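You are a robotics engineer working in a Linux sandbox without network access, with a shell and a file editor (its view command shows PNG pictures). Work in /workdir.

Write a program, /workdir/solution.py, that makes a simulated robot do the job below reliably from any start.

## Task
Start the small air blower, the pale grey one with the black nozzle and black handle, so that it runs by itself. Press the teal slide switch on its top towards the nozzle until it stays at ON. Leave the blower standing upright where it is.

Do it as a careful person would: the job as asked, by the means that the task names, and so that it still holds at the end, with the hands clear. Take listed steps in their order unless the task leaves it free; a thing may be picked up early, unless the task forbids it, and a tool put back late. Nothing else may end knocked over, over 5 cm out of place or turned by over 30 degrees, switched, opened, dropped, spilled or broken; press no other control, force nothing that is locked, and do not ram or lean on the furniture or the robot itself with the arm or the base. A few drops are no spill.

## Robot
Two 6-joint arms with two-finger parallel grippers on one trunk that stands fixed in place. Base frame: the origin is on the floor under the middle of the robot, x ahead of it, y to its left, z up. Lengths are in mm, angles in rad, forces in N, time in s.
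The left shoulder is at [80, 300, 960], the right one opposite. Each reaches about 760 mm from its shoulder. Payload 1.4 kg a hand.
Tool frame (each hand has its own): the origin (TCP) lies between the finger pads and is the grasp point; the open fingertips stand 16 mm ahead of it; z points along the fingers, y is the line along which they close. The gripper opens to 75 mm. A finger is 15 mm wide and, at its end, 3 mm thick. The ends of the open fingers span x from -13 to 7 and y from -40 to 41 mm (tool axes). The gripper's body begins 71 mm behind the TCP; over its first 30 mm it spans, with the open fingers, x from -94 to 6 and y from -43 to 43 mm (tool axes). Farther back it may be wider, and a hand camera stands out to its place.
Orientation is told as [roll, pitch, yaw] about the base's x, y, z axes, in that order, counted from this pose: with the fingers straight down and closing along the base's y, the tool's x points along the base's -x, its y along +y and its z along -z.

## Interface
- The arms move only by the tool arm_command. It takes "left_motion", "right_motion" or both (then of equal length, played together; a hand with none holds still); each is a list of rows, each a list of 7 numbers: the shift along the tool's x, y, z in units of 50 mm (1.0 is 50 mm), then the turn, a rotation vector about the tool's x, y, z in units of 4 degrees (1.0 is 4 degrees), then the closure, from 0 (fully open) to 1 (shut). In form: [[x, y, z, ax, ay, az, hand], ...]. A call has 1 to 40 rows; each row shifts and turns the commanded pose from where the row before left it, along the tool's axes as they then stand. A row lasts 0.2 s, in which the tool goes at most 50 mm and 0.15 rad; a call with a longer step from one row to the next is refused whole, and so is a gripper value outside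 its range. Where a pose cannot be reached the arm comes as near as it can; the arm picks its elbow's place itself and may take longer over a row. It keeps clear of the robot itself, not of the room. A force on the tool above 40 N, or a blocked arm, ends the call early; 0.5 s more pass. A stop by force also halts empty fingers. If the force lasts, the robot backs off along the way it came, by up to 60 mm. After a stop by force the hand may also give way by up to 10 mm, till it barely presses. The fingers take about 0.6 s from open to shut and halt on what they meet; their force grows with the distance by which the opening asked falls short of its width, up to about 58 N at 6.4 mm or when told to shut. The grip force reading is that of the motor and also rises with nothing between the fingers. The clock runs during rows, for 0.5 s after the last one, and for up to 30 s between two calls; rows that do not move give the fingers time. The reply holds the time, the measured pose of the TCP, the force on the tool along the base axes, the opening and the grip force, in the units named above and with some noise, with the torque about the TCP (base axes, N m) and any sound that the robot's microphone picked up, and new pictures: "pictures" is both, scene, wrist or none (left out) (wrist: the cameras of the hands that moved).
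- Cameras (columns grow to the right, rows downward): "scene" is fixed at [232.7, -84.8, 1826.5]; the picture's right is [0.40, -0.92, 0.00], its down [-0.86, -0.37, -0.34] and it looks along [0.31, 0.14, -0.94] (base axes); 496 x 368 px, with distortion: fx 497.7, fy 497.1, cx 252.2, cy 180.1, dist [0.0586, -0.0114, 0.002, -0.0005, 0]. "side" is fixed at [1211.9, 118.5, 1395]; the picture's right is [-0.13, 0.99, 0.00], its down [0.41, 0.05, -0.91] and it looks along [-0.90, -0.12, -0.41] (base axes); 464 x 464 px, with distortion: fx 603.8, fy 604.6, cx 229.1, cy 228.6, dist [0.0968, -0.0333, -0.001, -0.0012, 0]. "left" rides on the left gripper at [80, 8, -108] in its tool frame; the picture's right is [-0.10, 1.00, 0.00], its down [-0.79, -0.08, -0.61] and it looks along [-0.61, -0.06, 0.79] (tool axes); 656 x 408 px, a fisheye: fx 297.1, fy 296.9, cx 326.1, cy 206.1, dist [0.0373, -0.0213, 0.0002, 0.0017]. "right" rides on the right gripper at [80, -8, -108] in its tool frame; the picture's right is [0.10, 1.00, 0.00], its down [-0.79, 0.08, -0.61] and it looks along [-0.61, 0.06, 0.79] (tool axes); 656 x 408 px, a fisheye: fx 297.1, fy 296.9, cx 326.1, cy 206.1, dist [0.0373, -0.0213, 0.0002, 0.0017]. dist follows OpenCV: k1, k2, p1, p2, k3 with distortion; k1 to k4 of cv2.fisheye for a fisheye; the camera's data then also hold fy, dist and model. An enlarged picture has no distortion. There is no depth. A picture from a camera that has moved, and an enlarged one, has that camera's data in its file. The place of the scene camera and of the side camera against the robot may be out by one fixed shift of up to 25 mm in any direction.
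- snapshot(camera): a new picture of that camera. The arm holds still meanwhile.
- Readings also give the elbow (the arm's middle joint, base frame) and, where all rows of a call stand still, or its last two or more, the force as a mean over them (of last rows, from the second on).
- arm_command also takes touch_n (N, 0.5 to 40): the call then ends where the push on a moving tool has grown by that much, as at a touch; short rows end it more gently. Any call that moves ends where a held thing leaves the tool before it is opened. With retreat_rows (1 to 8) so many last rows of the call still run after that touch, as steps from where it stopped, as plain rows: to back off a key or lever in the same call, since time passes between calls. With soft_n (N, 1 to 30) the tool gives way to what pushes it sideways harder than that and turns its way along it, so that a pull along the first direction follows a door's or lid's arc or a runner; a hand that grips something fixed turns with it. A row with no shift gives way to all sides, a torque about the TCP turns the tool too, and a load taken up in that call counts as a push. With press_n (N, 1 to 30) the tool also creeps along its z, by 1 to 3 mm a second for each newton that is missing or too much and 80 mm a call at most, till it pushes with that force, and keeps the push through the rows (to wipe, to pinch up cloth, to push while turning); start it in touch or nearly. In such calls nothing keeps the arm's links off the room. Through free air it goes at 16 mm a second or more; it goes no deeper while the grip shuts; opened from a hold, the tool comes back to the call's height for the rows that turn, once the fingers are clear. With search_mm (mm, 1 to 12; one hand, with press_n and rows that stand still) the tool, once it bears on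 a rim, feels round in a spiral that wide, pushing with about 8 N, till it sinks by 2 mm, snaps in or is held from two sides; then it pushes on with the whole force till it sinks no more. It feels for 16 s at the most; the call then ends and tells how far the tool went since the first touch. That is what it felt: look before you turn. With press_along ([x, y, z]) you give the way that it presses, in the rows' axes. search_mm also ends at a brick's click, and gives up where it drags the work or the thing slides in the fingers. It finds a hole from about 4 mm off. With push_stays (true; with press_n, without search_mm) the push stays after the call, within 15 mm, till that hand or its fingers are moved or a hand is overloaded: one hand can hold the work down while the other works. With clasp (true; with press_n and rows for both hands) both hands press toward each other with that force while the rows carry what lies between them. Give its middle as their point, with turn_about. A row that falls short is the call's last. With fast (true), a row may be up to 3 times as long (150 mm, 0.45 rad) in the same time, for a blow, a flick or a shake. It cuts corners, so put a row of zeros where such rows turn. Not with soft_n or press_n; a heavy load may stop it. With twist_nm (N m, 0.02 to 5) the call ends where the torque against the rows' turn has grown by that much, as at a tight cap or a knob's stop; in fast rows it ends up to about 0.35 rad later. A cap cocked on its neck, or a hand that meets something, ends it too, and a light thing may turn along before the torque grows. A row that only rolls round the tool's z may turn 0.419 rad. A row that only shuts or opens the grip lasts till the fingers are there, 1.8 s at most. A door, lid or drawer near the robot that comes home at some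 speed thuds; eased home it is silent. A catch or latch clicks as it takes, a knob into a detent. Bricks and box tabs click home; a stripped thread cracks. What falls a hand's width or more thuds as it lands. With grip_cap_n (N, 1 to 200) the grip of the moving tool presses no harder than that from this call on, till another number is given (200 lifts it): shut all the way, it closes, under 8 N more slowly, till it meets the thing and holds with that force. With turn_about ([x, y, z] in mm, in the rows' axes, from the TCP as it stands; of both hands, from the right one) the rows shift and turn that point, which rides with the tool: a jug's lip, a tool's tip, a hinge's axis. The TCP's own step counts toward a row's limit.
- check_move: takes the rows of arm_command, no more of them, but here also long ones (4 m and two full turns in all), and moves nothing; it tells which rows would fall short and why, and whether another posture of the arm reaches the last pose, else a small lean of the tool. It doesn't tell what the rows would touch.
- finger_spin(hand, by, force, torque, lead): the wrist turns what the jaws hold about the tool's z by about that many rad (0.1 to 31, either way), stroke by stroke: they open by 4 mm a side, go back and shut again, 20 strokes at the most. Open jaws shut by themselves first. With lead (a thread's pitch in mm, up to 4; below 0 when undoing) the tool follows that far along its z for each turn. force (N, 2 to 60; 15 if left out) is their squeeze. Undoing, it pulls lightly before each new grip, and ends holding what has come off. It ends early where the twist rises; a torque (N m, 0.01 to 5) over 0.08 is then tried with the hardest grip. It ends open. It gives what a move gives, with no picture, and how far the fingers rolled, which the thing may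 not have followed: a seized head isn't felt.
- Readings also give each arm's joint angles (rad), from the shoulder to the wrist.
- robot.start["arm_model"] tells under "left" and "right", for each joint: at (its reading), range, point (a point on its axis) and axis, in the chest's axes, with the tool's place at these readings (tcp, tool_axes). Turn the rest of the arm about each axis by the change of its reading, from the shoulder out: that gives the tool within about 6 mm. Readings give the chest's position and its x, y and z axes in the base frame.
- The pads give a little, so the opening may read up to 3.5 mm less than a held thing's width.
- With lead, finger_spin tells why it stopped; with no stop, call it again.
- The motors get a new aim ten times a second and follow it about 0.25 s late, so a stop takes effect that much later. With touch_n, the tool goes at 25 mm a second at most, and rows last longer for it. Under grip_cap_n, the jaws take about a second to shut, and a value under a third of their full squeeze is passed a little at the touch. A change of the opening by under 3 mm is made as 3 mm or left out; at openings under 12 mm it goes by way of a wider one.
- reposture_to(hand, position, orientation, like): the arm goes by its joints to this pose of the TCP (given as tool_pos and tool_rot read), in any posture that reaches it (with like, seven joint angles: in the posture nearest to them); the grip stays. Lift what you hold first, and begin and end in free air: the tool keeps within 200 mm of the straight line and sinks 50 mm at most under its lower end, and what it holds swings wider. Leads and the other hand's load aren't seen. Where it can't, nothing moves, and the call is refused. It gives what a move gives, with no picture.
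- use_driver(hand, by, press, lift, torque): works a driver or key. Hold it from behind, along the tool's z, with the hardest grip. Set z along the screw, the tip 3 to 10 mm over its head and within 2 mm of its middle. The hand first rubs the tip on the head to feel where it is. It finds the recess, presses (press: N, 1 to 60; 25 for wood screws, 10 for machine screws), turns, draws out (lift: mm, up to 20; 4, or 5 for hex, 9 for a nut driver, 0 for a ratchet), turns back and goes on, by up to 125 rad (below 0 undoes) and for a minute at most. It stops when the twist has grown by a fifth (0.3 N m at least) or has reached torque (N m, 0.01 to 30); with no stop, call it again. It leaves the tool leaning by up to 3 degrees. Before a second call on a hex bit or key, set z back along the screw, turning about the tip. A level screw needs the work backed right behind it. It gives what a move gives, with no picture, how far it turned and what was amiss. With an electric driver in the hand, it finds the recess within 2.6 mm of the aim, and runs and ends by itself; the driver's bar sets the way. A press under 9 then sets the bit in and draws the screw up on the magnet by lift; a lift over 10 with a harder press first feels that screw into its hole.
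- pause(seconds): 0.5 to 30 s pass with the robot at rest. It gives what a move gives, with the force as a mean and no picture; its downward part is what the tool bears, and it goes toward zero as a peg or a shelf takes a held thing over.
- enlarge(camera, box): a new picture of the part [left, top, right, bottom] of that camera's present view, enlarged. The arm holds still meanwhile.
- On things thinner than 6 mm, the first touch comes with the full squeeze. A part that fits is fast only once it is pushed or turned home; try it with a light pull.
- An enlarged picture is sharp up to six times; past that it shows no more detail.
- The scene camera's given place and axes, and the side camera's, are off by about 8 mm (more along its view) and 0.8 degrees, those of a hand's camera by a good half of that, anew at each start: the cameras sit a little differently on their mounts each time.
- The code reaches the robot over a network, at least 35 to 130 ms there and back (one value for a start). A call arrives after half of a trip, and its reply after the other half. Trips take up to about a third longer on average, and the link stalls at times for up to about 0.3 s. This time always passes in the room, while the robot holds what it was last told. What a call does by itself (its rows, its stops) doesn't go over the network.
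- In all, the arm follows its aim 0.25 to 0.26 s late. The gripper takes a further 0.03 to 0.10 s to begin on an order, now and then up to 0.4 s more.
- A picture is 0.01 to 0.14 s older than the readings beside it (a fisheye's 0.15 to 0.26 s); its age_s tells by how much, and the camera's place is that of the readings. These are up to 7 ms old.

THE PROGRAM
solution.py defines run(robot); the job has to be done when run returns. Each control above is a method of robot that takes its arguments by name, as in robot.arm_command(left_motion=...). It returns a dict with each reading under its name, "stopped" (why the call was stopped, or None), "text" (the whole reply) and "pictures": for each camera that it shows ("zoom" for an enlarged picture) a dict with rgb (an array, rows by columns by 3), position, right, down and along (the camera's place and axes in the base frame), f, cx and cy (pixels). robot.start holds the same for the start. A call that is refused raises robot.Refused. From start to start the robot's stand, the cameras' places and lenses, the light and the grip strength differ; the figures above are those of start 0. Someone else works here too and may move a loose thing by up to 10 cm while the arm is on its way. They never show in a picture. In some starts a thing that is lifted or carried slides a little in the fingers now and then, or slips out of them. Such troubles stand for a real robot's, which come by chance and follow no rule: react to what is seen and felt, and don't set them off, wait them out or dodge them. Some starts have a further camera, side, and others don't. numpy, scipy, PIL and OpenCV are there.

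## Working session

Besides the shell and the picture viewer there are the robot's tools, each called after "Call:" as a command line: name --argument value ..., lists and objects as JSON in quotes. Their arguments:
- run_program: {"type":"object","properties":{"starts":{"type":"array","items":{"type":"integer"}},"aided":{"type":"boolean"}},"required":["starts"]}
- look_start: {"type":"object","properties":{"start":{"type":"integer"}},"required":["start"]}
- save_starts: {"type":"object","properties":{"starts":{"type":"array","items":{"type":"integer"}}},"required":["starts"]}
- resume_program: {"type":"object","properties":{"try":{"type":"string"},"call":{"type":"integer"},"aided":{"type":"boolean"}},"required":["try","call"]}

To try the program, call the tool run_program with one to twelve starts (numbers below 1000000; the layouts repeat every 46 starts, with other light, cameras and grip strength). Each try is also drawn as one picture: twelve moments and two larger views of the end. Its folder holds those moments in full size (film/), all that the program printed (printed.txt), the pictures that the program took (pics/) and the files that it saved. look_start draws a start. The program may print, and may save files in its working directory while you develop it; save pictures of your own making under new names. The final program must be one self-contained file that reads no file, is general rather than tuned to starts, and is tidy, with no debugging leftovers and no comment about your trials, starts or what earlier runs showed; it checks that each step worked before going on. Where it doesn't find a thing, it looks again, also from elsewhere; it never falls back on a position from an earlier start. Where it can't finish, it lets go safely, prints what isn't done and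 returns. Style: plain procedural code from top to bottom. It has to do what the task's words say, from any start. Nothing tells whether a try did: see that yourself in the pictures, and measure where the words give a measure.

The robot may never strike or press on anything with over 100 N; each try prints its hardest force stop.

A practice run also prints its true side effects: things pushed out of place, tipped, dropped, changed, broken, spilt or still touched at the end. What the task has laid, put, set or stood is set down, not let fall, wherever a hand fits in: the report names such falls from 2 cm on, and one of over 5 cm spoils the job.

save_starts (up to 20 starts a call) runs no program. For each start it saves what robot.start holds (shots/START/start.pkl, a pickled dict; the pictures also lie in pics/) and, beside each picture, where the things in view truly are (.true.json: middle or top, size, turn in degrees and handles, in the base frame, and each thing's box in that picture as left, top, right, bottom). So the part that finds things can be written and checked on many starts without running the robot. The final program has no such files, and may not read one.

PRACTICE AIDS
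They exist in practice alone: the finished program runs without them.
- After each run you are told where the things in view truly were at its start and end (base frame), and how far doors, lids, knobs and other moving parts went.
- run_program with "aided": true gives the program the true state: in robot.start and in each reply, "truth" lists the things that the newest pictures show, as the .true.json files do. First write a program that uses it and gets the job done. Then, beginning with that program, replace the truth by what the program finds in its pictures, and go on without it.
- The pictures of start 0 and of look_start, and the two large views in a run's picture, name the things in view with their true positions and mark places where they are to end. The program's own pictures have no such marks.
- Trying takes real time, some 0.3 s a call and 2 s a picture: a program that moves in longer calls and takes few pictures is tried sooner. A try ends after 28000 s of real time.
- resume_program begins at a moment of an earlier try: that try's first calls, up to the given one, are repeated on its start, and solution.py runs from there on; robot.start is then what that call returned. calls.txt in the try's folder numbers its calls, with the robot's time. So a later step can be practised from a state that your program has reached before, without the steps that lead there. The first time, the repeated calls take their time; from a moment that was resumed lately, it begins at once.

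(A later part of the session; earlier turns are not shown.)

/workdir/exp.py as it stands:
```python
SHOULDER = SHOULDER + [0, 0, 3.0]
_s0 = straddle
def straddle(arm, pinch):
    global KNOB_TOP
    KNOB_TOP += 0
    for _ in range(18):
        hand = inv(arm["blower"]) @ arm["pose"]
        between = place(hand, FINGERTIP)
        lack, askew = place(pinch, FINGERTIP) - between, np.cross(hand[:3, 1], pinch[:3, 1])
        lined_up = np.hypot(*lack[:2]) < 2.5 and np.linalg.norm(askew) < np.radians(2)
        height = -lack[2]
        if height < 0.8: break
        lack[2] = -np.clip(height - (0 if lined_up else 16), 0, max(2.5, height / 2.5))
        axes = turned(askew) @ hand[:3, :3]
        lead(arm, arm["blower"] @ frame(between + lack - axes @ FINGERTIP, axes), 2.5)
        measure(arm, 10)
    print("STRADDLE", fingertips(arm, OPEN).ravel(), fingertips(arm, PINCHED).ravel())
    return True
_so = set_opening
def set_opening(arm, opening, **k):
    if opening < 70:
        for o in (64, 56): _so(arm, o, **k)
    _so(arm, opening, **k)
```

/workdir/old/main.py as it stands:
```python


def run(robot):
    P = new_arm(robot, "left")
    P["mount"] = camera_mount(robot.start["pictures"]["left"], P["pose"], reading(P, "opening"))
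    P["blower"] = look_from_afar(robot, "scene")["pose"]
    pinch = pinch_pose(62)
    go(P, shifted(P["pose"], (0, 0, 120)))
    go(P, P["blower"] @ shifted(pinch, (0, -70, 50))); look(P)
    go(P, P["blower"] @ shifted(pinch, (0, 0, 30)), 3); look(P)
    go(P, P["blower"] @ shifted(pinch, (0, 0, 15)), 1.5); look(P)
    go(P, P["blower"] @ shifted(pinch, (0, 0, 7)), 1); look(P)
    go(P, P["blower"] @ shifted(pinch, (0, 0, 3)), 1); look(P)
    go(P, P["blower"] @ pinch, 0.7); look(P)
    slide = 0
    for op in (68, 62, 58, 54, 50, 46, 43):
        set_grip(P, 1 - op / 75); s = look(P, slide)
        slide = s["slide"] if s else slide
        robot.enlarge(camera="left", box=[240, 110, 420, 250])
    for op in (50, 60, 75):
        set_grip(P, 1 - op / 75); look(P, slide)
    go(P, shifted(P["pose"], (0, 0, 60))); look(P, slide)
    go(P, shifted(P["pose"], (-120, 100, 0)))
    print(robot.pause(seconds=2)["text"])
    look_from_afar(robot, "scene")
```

```bash
cd /workdir && ls && wc -l core.py motion.py main.py dev.py exp.py && cat core.py
```

```text
F.pkl
P.pkl
core.py
dev.py
exp.py
head.py
kin.py
m0.png
m1.png
m2.png
main.py
mont.py
motion.py
old
pics
poses.pkl
runs
shots
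showlog.py
solution.py
start0
t1.py
t2.py
t3.py
t4.py
t5.py
t6.py
t7.py
t8.py
tab.py
v.png
v1.png
vis.py
  361 core.py
  146 motion.py
  110 main.py
   40 dev.py
   23 exp.py
  680 total
"""Switch the air blower on.

One open hand is set over it, a fingertip behind the teal knob and the other ahead of the
housing's shoulder. Closing the hand slides the knob to ON without pushing the blower over.

Poses are 4 x 4 matrices, lengths are mm. The blower's own frame lies under the middle
of its foot, with x towards the nozzle and z up.
"""
import itertools

import cv2
import numpy as np
from scipy.ndimage import map_coordinates
from scipy.optimize import least_squares
from scipy.spatial import ConvexHull
from scipy.spatial.transform import Rotation

HANDS = ("left", "right")
BACK, DARK, PALE, TEAL = range(4)

AXIS_Z = 128.0
PLATE_Z = 153.0
KNOB = np.array([-12.0, 0.0, 158.0])
KNOB_HALF = 6.0
KNOB_TOP = 162.3
TRAVEL = 12.0
MIDDLE = np.array([12.0, 0.0, 92.0])
SHOULDER = np.array([40.2, 0.0, 143.2])

FINGERTIP = np.array([6.3, 0.0, 13.3])
FINGERS_DOWN = np.diag([-1.0, 1.0, -1.0])
OPEN = 75.0
PINCHED = 47.5
LEAN = np.radians(13.0)
STANDOFF = (110.0, 75.0)


class Trouble(Exception):
    """A step did not work."""


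# ---------------------------------------------------------------- poses

def unit(v):
    return np.asarray(v, float) / np.linalg.norm(v)


def frame(position=(0, 0, 0), axes=np.eye(3)):
    pose = np.eye(4)
    pose[:3, :3], pose[:3, 3] = axes, position
    return pose


def turned(vector):
    return Rotation.from_rotvec(vector).as_matrix()


def turn_between(a, b):
    """Rotation vector from pose a to pose b, in a's axes."""
    return Rotation.from_matrix(a[:3, :3].T @ b[:3, :3]).as_rotvec()


def place(pose, points):
    return np.asarray(points, float) @ pose[:3, :3].T + pose[:3, 3]


def shifted(pose, by):
    return frame(by) @ pose


def apart(a, b):
    return np.linalg.norm(a[:3, 3] - b[:3, 3])


inv = np.linalg.inv


# ---------------------------------------------------------------- shapes, as convex solids

def solid(points):
    points = np.array(points, float)
    planes = np.unique(ConvexHull(points).equations.round(6), axis=0)
    return planes[:, :3], -planes[:, 3], points


def block(low, high, radius=0.0):
    low, high = np.array(low, float), np.array(high, float)
    normals = np.array([unit(d) for d in itertools.product((-1, 0, 1), repeat=3)
                        if any(d) and (radius or np.abs(d).sum() == 1)])
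    offsets = normals @ (low + high) / 2 + np.abs(normals) @ ((high - low) / 2 - radius) + radius
    return normals, offsets, np.array(list(itertools.product(*zip(low, high))))


def cone(x0, r0, x1, r1):
    angles = np.linspace(0, 2 * np.pi, 32, endpoint=False)
    return solid([(x, r * np.cos(a), AXIS_Z + r * np.sin(a)) for x, r in ((x0, r0), (x1, r1)) for a in angles])


BODY = [
    (DARK, cone(40.2, 12.9, 87.6, 5.5)),
    (PALE, cone(26.2, 23.1, 40.2, 17.5)),
    (PALE, cone(-37.2, 23.1, 26.2, 23.1)),
    (PALE, cone(-42.0, 18.0, -37.2, 23.1)),
    (DARK, cone(-43.1, 15.8, -42.0, 15.8)),
    (DARK, block((-35.7, -9.9, 149), (24.2, 9.9, PLATE_Z))),
    (DARK, block((-17.4, -14.6, 10), (17.4, 14.6, 110.3), 9.7)),
    (DARK, block((-30.6, -22.4, 0), (30.6, 22.4, 19.4), 5.3)),
]


def blower_shape(slide):
    x = KNOB[0] + slide
    return BODY + [(TEAL, block((x - KNOB_HALF, -6.2, PLATE_Z), (x + KNOB_HALF, 6.2, KNOB_TOP), 2.2))]


def finger_shape(opening):
    """Both fingers in the tool frame: a blade and a rib each."""
    blade = [(x, y, 0) for x in (0, -13) for y in (-0.1, 2.5)]
    blade += [(x, y, -85) for x in (6.2, -78) for y in (1.6, 12.7)]
    rib = [(x, y, -18.1) for x in (-0.7, -5.7) for y in (1.4, 4.7)]
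    rib += [(x, y, -85) for x in (4.2, -0.8) for y in (7, 26.9)]
    return [(DARK, solid((np.array(piece) + FINGERTIP + [0, opening / 2, 0]) * [1, side, 1]))
            for side in (-1, 1) for piece in (blade, rib)]


PALM = (DARK, block((-96, -75, -100), (14, 75, -58)))


# ---------------------------------------------------------------- pictures

def camera_pose(picture):
    axes = np.column_stack([picture["right"], picture["down"], picture["along"]])
    return frame(picture["position"], Rotation.from_matrix(axes).as_matrix())


def to_pixels(picture, rays):
    """Pixels of directions given in the camera's axes."""
    x, y, z = np.moveaxis(rays, -1, 0)
    if picture.get("model") == "fisheye":
        radius = np.hypot(x, y) + 1e-9
        angle = np.arctan2(radius, z)
        scale = angle * np.polyval([*picture["dist"][::-1], 1], angle ** 2) / radius
        x, y = x * scale, y * scale
    else:
        x, y = x / np.maximum(z, 1e-6), y / np.maximum(z, 1e-6)
        k1, k2, p1, p2, k3 = picture.get("dist", np.zeros(5))
        q = x * x + y * y
        scale = 1 + k1 * q + k2 * q ** 2 + k3 * q ** 3
        x, y = (x * scale + 2 * p1 * x * y + p2 * (q + 2 * x * x),
                y * scale + p1 * (q + 2 * y * y) + 2 * p2 * x * y)
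    return np.stack([picture["cx"] + picture["f"] * x, picture["cy"] + picture.get("fy", picture["f"]) * y], -1)


def to_ray(picture, pixel):
    """Unit direction of a pixel in the camera's axes."""
    aim = np.zeros(2)
    for _ in range(12):
        angle = np.linalg.norm(aim)
        ray = np.r_[aim * np.sinc(angle / np.pi), np.cos(angle)]
        aim = aim + 0.7 * (pixel - to_pixels(picture, ray)) / picture["f"]
    return ray


def grey_and_teal(rgb):
    r, g, b = cv2.GaussianBlur(rgb.astype(np.float32), (0, 0), 0.8).transpose(2, 0, 1)
    teal = np.minimum(np.minimum(g, 1.25 * b), 2.5 * g - 1.5 * b) - r
    return np.sqrt((r + g + b) / 3 + 10) * 8, np.maximum(teal, 0) / (g + 25) * 120


def view_of(picture, camera, point, half, size, in_front=None):
    """An undistorted square view centred on a point; in_front is a (shape, pose) that hides things."""
    towards = point - camera[:3, 3]
    z = unit(towards)
    x = unit(np.cross(camera[:3, 1], z))
    pose = frame(camera[:3, 3], np.column_stack([x, np.cross(z, x), z]))
    f = size / 2 * np.linalg.norm(towards) / half
    grid = (np.arange(size) - (size - 1) / 2) / f
    rays = np.stack([*np.meshgrid(grid, grid), np.ones((size, size))], -1)
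    uv = to_pixels(picture, rays @ (camera[:3, :3].T @ pose[:3, :3]).T).astype(np.float32)
    rgb = cv2.remap(picture["rgb"], uv[..., 0], uv[..., 1], cv2.INTER_CUBIC, borderMode=cv2.BORDER_REPLICATE)
    grey, teal = grey_and_teal(rgb)
    clear = ((uv >= 0) & (uv <= np.array(picture["rgb"].shape[1::-1]) - 1)).all(-1)
    view = dict(pose=pose, f=f, size=size, rays=rays.astype(np.float32), grey=grey, teal=teal, clear=clear)
    if in_front:
        clear &= cv2.dilate(render(view, *in_front)[0], np.ones((5, 5), np.uint8)) == BACK
    return view


def render(view, shape, pose):
    """Colour class and depth of a shape at each pixel of a view."""
    size = view["size"]
    colours, depths = np.zeros((size, size), np.uint8), np.full((size, size), np.inf, np.float32)
    eye = inv(pose) @ view["pose"]
    for colour, (normals, offsets, corners) in shape:
        corners = place(inv(eye), corners)
        window = np.s_[:, :]
        if corners[:, 2].min() > 1:
            uv = corners[:, :2] / corners[:, 2:] * view["f"] + size / 2
            (left, top), (right, bottom) = np.clip([uv.min(0) - 1, uv.max(0) + 2], 0, size).astype(int)
            window = np.s_[top:bottom, left:right]
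        rays = view["rays"][window]
        gaps = offsets - normals @ eye[:3, 3] + 1e-7
        if not rays.size or gaps.min() > 0:
            continue
        nearness = (normals @ eye[:3, :3] / gaps[:, None]).astype(np.float32) @ rays.reshape(-1, 3).T
        enters = nearness[gaps < 0].min(0).reshape(rays.shape[:2])
        leaves = nearness[gaps > 0].max(0).reshape(rays.shape[:2])
        hit = (enters > leaves) & (enters > 1 / depths[window])
        colours[window][hit], depths[window][hit] = colour, 1 / enters[hit]
    return colours, depths


def outline(view, shape, pose):
    """Points on the shape's colour borders: pixel, outward normal, depth and colour inside."""
    colours, depths = render(view, shape, pose)
    found = []
    for colour, beside in ((TEAL, (BACK, DARK, PALE)), (DARK, (BACK, PALE)), (PALE, (BACK,))):
        inside, outside = colours == colour, np.isin(colours, beside)
        slope = -np.dstack(np.gradient(cv2.GaussianBlur(inside.astype(np.float32), (0, 0), 1.2))[::-1])
        for dx, dy in ((1, 0), (0, 1), (-1, 0), (0, -1)):
            y, x = np.argwhere((inside & np.roll(outside, (-dy, -dx), (0, 1)))[3:-3, 3:-3]).T + 3
            normal = slope[y, x] + slope[y + dy, x + dx]
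            length = np.linalg.norm(normal, axis=1) + 1e-9
            normal = normal / length[:, None]
            depth = np.minimum(depths[y, x], depths[y + dy, x + dx])
            rows = np.column_stack([x + dx / 2, y + dy / 2, normal, depth, np.full(len(x), colour)])
            found.append(rows[(normal @ [dx, dy] > 0.7) & (length > 0.25) & view["clear"][y, x]])
    found = np.vstack(found)
    return found[:, :2], found[:, 2:4], found[:, 4], found[:, 5]


def edge_offsets(view, pixels, normals, colours, reach):
    """How far the picture's edge lies from each outline point, and how much that counts."""
    steps = np.arange(-reach - 1, reach + 1.1, 0.5)
    at = (pixels[:, None] + steps[:, None] * normals[:, None]).transpose(2, 0, 1)[::-1]
    profile = np.where((colours == TEAL)[:, None], -map_coordinates(view["teal"], at, order=1, mode="nearest"),
                       map_coordinates(view["grey"], at, order=1, mode="nearest"))
    clear = map_coordinates(view["clear"].astype(np.uint8), at, order=0)
    rise = (profile[:, 2:] - profile[:, :-2]) * clear[:, 2:] * clear[:, :-2]
    rise[colours == PALE] = np.abs(rise[colours == PALE])
    before, here, after = rise[:, :-2], rise[:, 1:-1], rise[:, 2:]
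    steps = steps[2:-2]
    merit = ((here >= after) & (here > before)) * np.sqrt(np.maximum(here, 0)) * np.exp(-0.5 * (steps / reach) ** 2)
    best = np.arange(len(pixels)), merit.argmax(1)
    before, here, after = before[best], here[best], after[best]
    weights = np.clip((here - 1.5) / 4, 0, 1) * (merit[best] > 0) * np.where(colours == PALE, 0.3, 1)
    offsets = steps[best[1]] + 0.25 * (before - after) / np.minimum(before - 2 * here + after, -1e-6)
    return np.where(weights > 0, offsets, 0), weights


def fit(view, shape_at, pose, slide, reaches, pivot, stiffness, use=None):
    """Lay a shape's outline on the picture's edges: pose, knob slide and the share of the outline that matches.

    stiffness holds the turn about each axis of the shape to that of the pose given. Blur makes dark
    and teal parts look thinner; by how much is solved for along with the rest.
    """
    first, eye = pose, view["pose"]
    for reach in reaches:
        pixels, normals, depths, colours = outline(view, shape_at(slide), pose)
        flat = (pixels - (view["size"] - 1) / 2) / view["f"]
        points = place(inv(pose) @ eye, np.column_stack([flat * depths[:, None], depths]))
        counts = use(points) if use else np.ones(len(points), bool)
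        if counts.sum() < 60:
            return dict(pose=pose, slide=slide, match=0.0, knob=0.0)
        offsets, weights = edge_offsets(view, pixels, normals, colours, reach)
        pull = np.column_stack([normals, -(normals * flat).sum(1)]) * (view["f"] / depths)[:, None]
        pull = pull @ (pose[:3, :3].T @ eye[:3, :3]).T
        effect = np.column_stack([pull, np.cross(points - pivot, pull), pull[:, 0] * (colours == TEAL),
                                  colours == DARK, colours == TEAL])
        prior = np.r_[0.01, 0.01, 0.01, stiffness, 1.0, 3.0 * reach ** 2, 0.5 * reach ** 2]
        home = np.r_[0, 0, 0, turn_between(pose, first), 0, 0, 0]
        trust = weights * counts
        for _ in range(6):
            step = np.linalg.solve(effect.T * trust @ effect + np.diag(prior), effect.T * trust @ offsets + prior * home)
            misses = offsets - effect @ step
            trust = weights * counts / (1 + (misses / (0.3 * reach)) ** 2) ** 2
        pose = pose @ frame(pivot + step[:3], turned(step[3:6])) @ frame(-pivot)
        slide = float(np.clip(slide + step[6], -2, TRAVEL + 2))
    matches = (np.abs(misses) < 1) & (weights > 0.1)
    return dict(pose=pose, slide=slide, match=matches[counts & (colours != PALE)].mean(),
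                knob=matches[colours == TEAL].sum() * depths.mean() / view["f"])


def knob_candidates(picture, camera):
    """Teal patches: the direction of each and the distance at which it would be the size of the knob."""
    teal = grey_and_teal(picture["rgb"])[1]
    _, labels, stats, centres = cv2.connectedComponentsWithStats((teal > 28).astype(np.uint8))
    found = []
    for i in np.flatnonzero(stats[1:, 4] >= 6) + 1:
        patch = teal[labels == i]
        area = (patch > patch.max() / 2).sum()
        if patch.max() > 38 and max(stats[i, 2:4]) < 3 * min(stats[i, 2:4]):
            found.append((camera[:3, :3] @ to_ray(picture, centres[i]), 13 * picture["f"] / np.sqrt(area)))
    return found


def likeness(view, pose):
    """How well the picture's light and dark areas agree with the blower at this pose, up to 1."""
    colours = render(view, blower_shape(TRAVEL / 2), pose)[0]
    near = (cv2.dilate(colours, np.ones((9, 9), np.uint8)) > 0) & view["clear"]
    drawn = np.array([0.55, 0.0, 1.0, 0.5])[colours[near]]
    if near.sum() < 200 or drawn.std() == 0:
        return 0.0
    return np.mean((drawn - drawn.mean()) * view["grey"][near]) / (drawn.std() * view["grey"][near].std() + 1e-6)


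def rough_slide(view, pose):
    """The place on its track, to a millimetre, at which the knob covers the most teal."""
    track = [KNOB + [x, 0, 0] for x in np.arange(-KNOB_HALF, TRAVEL + KNOB_HALF + 1)]
    x, y, z = place(inv(view["pose"]) @ pose, track).T
    teal = map_coordinates(view["teal"], np.array([y, x]) / z * view["f"] + (view["size"] - 1) / 2, order=1)
    return float(np.convolve(teal, np.ones(int(2 * KNOB_HALF + 1)), "valid").argmax())


def fit_blower(picture, camera, pose, in_front):
    """Refine a guess at the blower's pose. A fixed camera knows which way is up; a hand's camera less so."""
    stiffness = (3e3, 3e3, 1e3) if in_front else (1e6, 1e6, 1e3)
    view = view_of(picture, camera, place(pose, MIDDLE), 125, 160, in_front)
    rough = fit(view, blower_shape, pose, rough_slide(view, pose), (10, 8, 6, 4, 3), MIDDLE, stiffness)
    if rough["match"] < 0.4:
        return dict(rough, match=0.0)
    pose = rough["pose"]
    view = view_of(picture, camera, place(pose, MIDDLE), 115, 340, in_front)
    return fit(view, blower_shape, pose, rough_slide(view, pose), (6, 4, 3, 2, 2), MIDDLE, stiffness)


def locate(picture, camera, guess=None, in_front=None):
    """The blower in one picture, or None. Starts from the guess, and from each teal patch if that fits poorly."""
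    best = fit_blower(picture, camera, guess, in_front) if guess is not None else dict(match=0.0)
    if best["match"] < 0.8:
        eye, starts = camera[:3, 3], []
        for ray, distance in knob_candidates(picture, camera):
            if guess is None:
                turns = [turned([0, 0, a]) for a in np.radians(np.arange(0, 360, 15))]
            elif np.linalg.norm(np.cross(place(guess, KNOB) - eye, ray)) < 160 and distance < 700:
                turns = [guess[:3, :3] @ turned([0, 0, a]) for a in np.radians([-30, -15, 0, 15, 30])]
            else:
                continue
            view = view_of(picture, camera, eye + ray * distance - [0, 0, 40], 150, 110, in_front)
            for scale, axes in itertools.product((0.7, 0.8, 0.9, 1.0, 1.12, 1.25), turns):
                pose = frame(eye + ray * distance * scale - axes @ (KNOB + [TRAVEL / 2, 0, 0]), axes)
                starts.append((likeness(view, pose), pose))
        for _, pose in sorted(starts, key=lambda start: -start[0])[:4]:
            best = max(best, fit_blower(picture, camera, pose, in_front), key=lambda seen: seen["match"])
            if best["match"] >= 0.8:
                break
    return best if best["match"] > 0.6 else None


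def camera_mount(picture, tool, opening):
    """Where a hand's camera sits in the tool frame, measured on the open fingertips; None if they aren't made out."""
    given, shape = inv(tool) @ camera_pose(picture), finger_shape(opening)
    view = view_of(picture, given, np.array([0, 0, -5.0]), 70, 300)
    best = dict(match=0.0)
    for shift in ((0, 0, 0), (6, 0, 5), (-6, 0, -5), (0, 7, 0), (0, -7, 0)):
        seen = fit(view, lambda _: shape, frame(shift), 0, (20, 14, 9, 6, 4, 3, 2), given[:3, 3], (2e5,) * 3,
                   lambda points: (points[:, 2] > -33) & (points[:, 0] > -45))
        best = max(best, seen, key=lambda s: s["match"])
        if best["match"] > 0.9:
            break
    return inv(best["pose"]) @ given if best["match"] > 0.75 else None
```

```bash
cd /workdir && cat motion.py main.py dev.py exp.py
```

```text
# ---------------------------------------------------------------- the arms

def tool_pose(reply, hand):
    axes = Rotation.from_euler("xyz", reply[hand + "_tool_rot"]).as_matrix() @ FINGERS_DOWN
    return frame(reply[hand + "_tool_pos"], axes)


def new_arm(robot, hand):
    """An arm's state: "aim" is the commanded pose and "pose" the one read; "blower" is in the frame of its readings."""
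    home, opening = tool_pose(robot.start, hand), robot.start[hand + "_opening"]
    inwards = turned([0, 0, -0.7 * np.sign(home[1, 3])]) @ turned([0, -0.45, 0])
    return dict(robot=robot, hand=hand, home=home, lookout=frame(home[:3, 3] + [0, 0, 140], inwards @ FINGERS_DOWN),
                aim=home, pose=home, opening=opening, closure=0.0, blower=None, tries=0,
                mount=camera_mount(robot.start["pictures"][hand], home, opening))


def play(arm, rows, **options):
    for i in range(0, len(rows), 40):
        motion = {arm["hand"] + "_motion": np.array(rows[i:i + 40], float).tolist()}
        reply = arm["robot"].arm_command(**motion, pictures="none", **options)
        arm["pose"], arm["opening"] = tool_pose(reply, arm["hand"]), reply[arm["hand"] + "_opening"]
        if reply["stopped"] or "out of reach" in reply["text"]:
            arm["aim"] = arm["pose"]
        if reply["stopped"]:
            raise Trouble(f"the {arm['hand']} arm stopped: {reply['stopped']}")


def move(arm, aim, step=25.0):
    """Lead the commanded pose to the aim on a straight line, by at most step mm a row."""
    start = arm["aim"]
    shift, turn = aim[:3, 3] - start[:3, 3], turn_between(start, aim)
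    count = int(np.ceil(max(np.linalg.norm(shift) / step, np.linalg.norm(turn) / 0.1, 2)))
    rows = []
    for i in range(count):
        axes = start[:3, :3] @ turned(turn * i / count)
        rows.append([*(shift @ axes / count / 50), *(np.degrees(turn) / count / 4), arm["closure"]])
    arm["aim"] = aim
    play(arm, rows + [[0] * 6 + [arm["closure"]]])


def lead(arm, goal, step):
    """The soft joints trail, so lead the commanded pose on by what the readings lack of the goal."""
    aim, pose = arm["aim"], arm["pose"]
    move(arm, frame(aim[:3, 3] + goal[:3, 3] - pose[:3, 3], aim[:3, :3] @ turned(turn_between(pose, goal))), step)


def set_opening(arm, opening, **options):
    """Open or close the fingers gently, by about 4 mm a row."""
    closure = 1 - opening / OPEN
    closures = np.linspace(arm["closure"], closure, int(abs(closure - arm["closure"]) * OPEN / 4) + 2)[1:]
    arm["closure"] = closure
    play(arm, [[0] * 6 + [c] for c in [*closures, closure, closure, closure]], **options)


def withdraw(arm):
    """Open the hand, lift it clear and take it back to where it started."""
    try:
        if arm["closure"] > 0:
            set_opening(arm, OPEN)
        if apart(arm["aim"], arm["home"]) > 1:
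            move(arm, shifted(arm["aim"], (0, 0, 70)), 15)
            move(arm, arm["lookout"])
            move(arm, arm["home"])
    except (Trouble, arm["robot"].Refused) as trouble:
        print(f"The {arm['hand']} hand could not be taken back: {trouble}")


def ease(arm, pose):
    """1 if the arm takes a pose with the elbow well bent and no joint near its end, 0 or less if out of reach."""
    start = arm["robot"].start
    model = start["arm_model"][arm["hand"]]
    ranges, at = np.array(model["range"]), np.array(model["at"])
    free = np.flatnonzero(ranges[:, 1] > ranges[:, 0])
    chest = frame(start["chest position"], np.transpose(start["chest axes"]))

    def unmet(angles):
        tool = chest
        for i, angle in zip(free, angles):
            point = np.array(model["point"][i])
            tool = tool @ frame(point, turned(unit(model["axis"][i]) * (angle - at[i]))) @ frame(-point)
        tool = tool @ frame(model["tcp"], np.transpose(model["tool_axes"]))
        return np.r_[tool[:3, 3] - pose[:3, 3], 200 * turn_between(tool, pose)]

    result = least_squares(unmet, at[free], bounds=ranges[free].T, max_nfev=25)
    elbow, room = result.x[2], np.abs(ranges[free] - result.x[:, None]).min()
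    return min(1.0, elbow / 1.35, room / 0.35) - np.linalg.norm(result.fun)


# ---------------------------------------------------------------- looking

def look(arm):
    """The blower as this hand's camera sees it, or None."""
    picture = arm["robot"].snapshot(camera=arm["hand"])["pictures"][arm["hand"]]
    if arm["mount"] is None:
        arm["mount"] = camera_mount(picture, arm["pose"], arm["opening"])
    camera = camera_pose(picture) if arm["mount"] is None else arm["pose"] @ arm["mount"]
    return locate(picture, camera, arm["blower"], (finger_shape(arm["opening"]) + [PALM], arm["pose"]))


def measure(arm, drift):
    """Measure the blower anew with the hand's camera; it has to stand within drift mm of where it was."""
    seen = look(arm) or look(arm)
    if not seen:
        raise Trouble("the hand's camera does not show the blower")
    if apart(arm["blower"] @ frame(KNOB), seen["pose"] @ frame(KNOB)) > drift:
        raise Trouble("the blower is no longer where it was")
    if seen["pose"][2, 2] < np.cos(np.radians(15)):
        raise Trouble("the blower does not stand upright")
    arm["blower"] = seen["pose"]
    return seen


def look_from_afar(robot, name):
    """The blower as a fixed camera sees it, or None: each teal patch is enlarged and tried."""
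    picture = robot.snapshot(camera=name)["pictures"][name]
    camera = camera_pose(picture)
    height, width = picture["rgb"].shape[:2]
    patches = [(camera[:3, 3] + ray * distance, distance) for ray, distance in knob_candidates(picture, camera)]
    chest = np.array(robot.start["chest position"])
    for point, distance in sorted(patches, key=lambda patch: np.linalg.norm(patch[0] - chest))[:8]:
        centre = to_pixels(picture, place(inv(camera), point - [0, 0, 50]))
        half = 120 * picture["f"] / distance
        box = np.clip([centre - half, centre + half], 0, [width, height]).astype(int).ravel().tolist()
        close_up = robot.enlarge(camera=name, box=box)["pictures"]["zoom"]
        seen = locate(close_up, camera_pose(close_up))
        if seen:
            return seen
    return None


def find_blower(robot, arms):
    """Try the fixed cameras, and failing that each hand's camera from its lookout."""
    for name in [name for name in robot.start["pictures"] if name not in HANDS]:
        seen = look_from_afar(robot, name)
        if seen:
            return seen
    for arm in arms:
        arm["blower"] = None
        move(arm, arm["lookout"])
        seen = look(arm)
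        move(arm, arm["home"])
        if seen:
            return seen
    raise Trouble("no camera shows the blower")


# ---------------------------------------------------------------- the job

def pinch_pose(tilt, side, back=0.0, up=0.0):
    """The tool, in the blower's frame, whose front fingertip meets the shoulder as the rear one brings the knob to ON.

    The fingers reach in from one side of the blower, tilted from the vertical, and sit a little
    to the rear to clear the knob; back and up set the tool off from there.
    """
    axes = turned([0, LEAN, 0]) @ turned([0, 0, side * np.pi / 2]) @ turned([0, -tilt, 0]) @ FINGERS_DOWN
    front_tip = FINGERTIP - [0, side * PINCHED / 2, 0]
    return frame(SHOULDER - axes @ front_tip + [-3.5, -side * back, up], axes)


def choose_pinch(arms, blower):
    """The arm, tilt and side with which the knob is reached most easily; an arm that has had its try counts less."""
    def merit(arm, tilt, side):
        score = ease(arm, blower @ pinch_pose(tilt, side))
        if score > 0:
            score = min(score, ease(arm, blower @ pinch_pose(tilt, side, *STANDOFF)))
        return score * (1 - 0.1 * abs(tilt - 0.9)) * 0.85 ** arm["tries"] if score > 0.25 else 0.0

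    choices = itertools.product(arms, np.radians(np.arange(20, 81, 10)), (1, -1))
    choice = max(choices, key=lambda choice: merit(*choice))
    if not merit(*choice):
        raise Trouble("the blower is out of reach")
    return choice


def approach(arm, tilt, side):
    """Bring the open hand over the blower in stages, measuring anew at each. Gives the pinch to be made."""
    move(arm, arm["lookout"])
    move(arm, arm["blower"] @ pinch_pose(tilt, side, *STANDOFF))
    measure(arm, np.inf)
    _, tilt, side = choose_pinch([arm], arm["blower"])
    for back, up in ((90, 65), (45, 50), (0, 38)):
        goal = arm["blower"] @ pinch_pose(tilt, side, back, up)
        lead(arm, goal, 15)
        if apart(arm["pose"], goal) > 30:
            raise Trouble(f"the {arm['hand']} arm does not get to its place")
        measure(arm, 25)
    if arm["mount"] is None:
        raise Trouble("the hand's camera does not make out the fingertips")
    return pinch_pose(tilt, side)


def fingertips(arm, opening):
    """Where the rear and the front fingertip are, in the blower's frame, at an opening."""
    tips = place(inv(arm["blower"]) @ arm["pose"], [FINGERTIP + [0, s * opening / 2, 0] for s in (1, -1)])
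    return tips[np.argsort(tips[:, 0])]


def straddle(arm, pinch):
    """Lower the open fingers until one is behind the knob and the other ahead of the shoulder; tell if they are.

    They stay well above the knob for as long as they are not lined up.
    """
    for _ in range(18):
        hand = inv(arm["blower"]) @ arm["pose"]
        between = place(hand, FINGERTIP)
        lack, askew = place(pinch, FINGERTIP) - between, np.cross(hand[:3, 1], pinch[:3, 1])
        lined_up = np.hypot(*lack[:2]) < 2.5 and np.linalg.norm(askew) < np.radians(2)
        height = -lack[2]
        lack[2] = -np.clip(height - (0 if lined_up else 16), 0, max(4, height / 2.5))
        axes = turned(askew) @ hand[:3, :3]
        lead(arm, arm["blower"] @ frame(between + lack - axes @ FINGERTIP, axes), 2.5)

        knob_rear = KNOB[0] - KNOB_HALF + max(measure(arm, 10)["slide"], 0)
        (rear, front), (_, front_shut) = fingertips(arm, OPEN), fingertips(arm, PINCHED)
        if rear[2] < KNOB_TOP + 1 and (rear[0] > knob_rear - 0.5 or front[0] < SHOULDER[0] + 3):
            return False
        if rear[2] < KNOB_TOP - 3.5 and front_shut[2] < SHOULDER[2] + 1.5:
            return max(abs(rear[1]), abs(front[1])) < 4.5
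    return False


def slide_knob(arm, pinch):
    """Pinch the knob to ON, let go, rise, and see that it has stayed there."""
    for _ in range(3):
        if straddle(arm, pinch):
            set_opening(arm, PINCHED - 1.5, grip_cap_n=12)
            set_opening(arm, OPEN)
        move(arm, shifted(arm["aim"], (0, 0, 45)), 8)
        seen = measure(arm, 25)
        if seen["slide"] > TRAVEL - 1.2 and seen["knob"] > 12:
            return
    raise Trouble("the knob is not at ON")


def run(robot):
    arms = [new_arm(robot, hand) for hand in HANDS]
    for _ in range(6):
        try:
            blower = find_blower(robot, arms)["pose"]
            arm, tilt, side = choose_pinch(arms, blower)
            arm["blower"] = blower
            arm["tries"] += 1
            pinch = approach(arm, tilt, side)
            slide_knob(arm, pinch)
            withdraw(arm)
            if find_blower(robot, arms)["slide"] < TRAVEL - 4:
                raise Trouble("the knob has not stayed at ON")
            print("Done: the blower stands upright with its switch at ON.")
            return
        except (Trouble, robot.Refused) as trouble:
            print(f"Backing off: {trouble}.")
            for arm in arms:
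                withdraw(arm)
    print("Not done: the blower has not been seen standing with its switch at ON.")


# ---- development logging
import pickle as _pk, time as _tm
np.set_printoptions(precision=1, suppress=True, linewidth=200)
_F = open("dev.txt", "w"); _print = print
def print(*a):
    _print(*a, file=_F, flush=True)
    if not str(a[0]).startswith(("  look", "t")): _print(*a)
_LOG = []; _OP = [75]; _LAST = [None]
def _eul(T): return Rotation.from_matrix(T[:3, :3]).as_euler("xyz", degrees=True)
_locate, _play, _run, _choose, _straddle = locate, play, run, choose_pinch, straddle
def locate(picture, camera, guess=None, in_front=None, *a, **k):
    t = _tm.process_time()
    r = _locate(picture, camera, guess, in_front, *a, **k)
    _LOG.append(dict(picture=dict(picture), camera=camera, guess=guess, slide=0, in_front=in_front, seen=r))
    if r: print(f"  look#{len(_LOG)-1} knob0", place(r["pose"], KNOB), "rot", _eul(r["pose"]), f"slide {r['slide']:.1f} match {r['match']:.2f} knob {r['knob']:.0f}",
                "tips", place(inv(r["pose"]) @ in_front[1], [FINGERTIP + [0, s * _OP[0] / 2, 0] for s in (1, -1)]).ravel() if in_front else "", f"{_tm.process_time()-t:.1f}s")
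    else: print(f"  look#{len(_LOG)-1} NONE")
    return r
def choose_pinch(arms, blower):
    t = _tm.process_time(); c = _choose(arms, blower)
    print("CHOICE", c[0]["hand"], round(np.degrees(c[1])), c[2], f"{_tm.process_time()-t:.1f}s"); return c
def straddle(arm, pinch):
    r = _straddle(arm, pinch); print("STRADDLE", r, fingertips(arm, OPEN).ravel()); return r
class _Robot:
    def __init__(s, r): s._r = r
    def __getattr__(s, n): return getattr(s._r, n)
    def arm_command(s, **k):
        _LAST[0] = s._r.arm_command(**k); return _LAST[0]
def play(arm, rows, **k):
    try: _play(arm, rows, **k)
    finally:
        r = _LAST[0]; h = arm["hand"]; _OP[0] = arm["opening"]
        tr = [(t["centre"], t.get("now", t.get("tilt"))) for t in r.get("truth", []) if "blower" in t["name"]]
        extra = [l for l in r["text"].split("\n") if not l.startswith(("left_", "right_", "left joints", "right joints", "chest", "t:"))]
        print(f"t{r['t']:.1f}", h[0], arm["pose"][:3, 3], "lag", arm["pose"][:3, 3] - arm["aim"][:3, 3], "F", r[h + "_force"], "op", arm["opening"], r[h + "_grasp_force"], "q", (1000 * np.delete(r[h + "_joint angles"], 2)).astype(int), tr or "", extra or "")
def run(robot):
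    try: _run(_Robot(robot))
    finally: _pk.dump(_LOG, open("log.pkl", "wb"))
SHOULDER = SHOULDER + [0, 0, 3.0]
_s0 = straddle
def straddle(arm, pinch):
    global KNOB_TOP
    KNOB_TOP += 0
    for _ in range(18):
        hand = inv(arm["blower"]) @ arm["pose"]
        between = place(hand, FINGERTIP)
        lack, askew = place(pinch, FINGERTIP) - between, np.cross(hand[:3, 1], pinch[:3, 1])
        lined_up = np.hypot(*lack[:2]) < 2.5 and np.linalg.norm(askew) < np.radians(2)
        height = -lack[2]
        if height < 0.8: break
        lack[2] = -np.clip(height - (0 if lined_up else 16), 0, max(2.5, height / 2.5))
        axes = turned(askew) @ hand[:3, :3]
        lead(arm, arm["blower"] @ frame(between + lack - axes @ FINGERTIP, axes), 2.5)
        measure(arm, 10)
    print("STRADDLE", fingertips(arm, OPEN).ravel(), fingertips(arm, PINCHED).ravel())
    return True
_so = set_opening
def set_opening(arm, opening, **k):
    if opening < 70:
        for o in (64, 56): _so(arm, o, **k)
    _so(arm, opening, **k)
```

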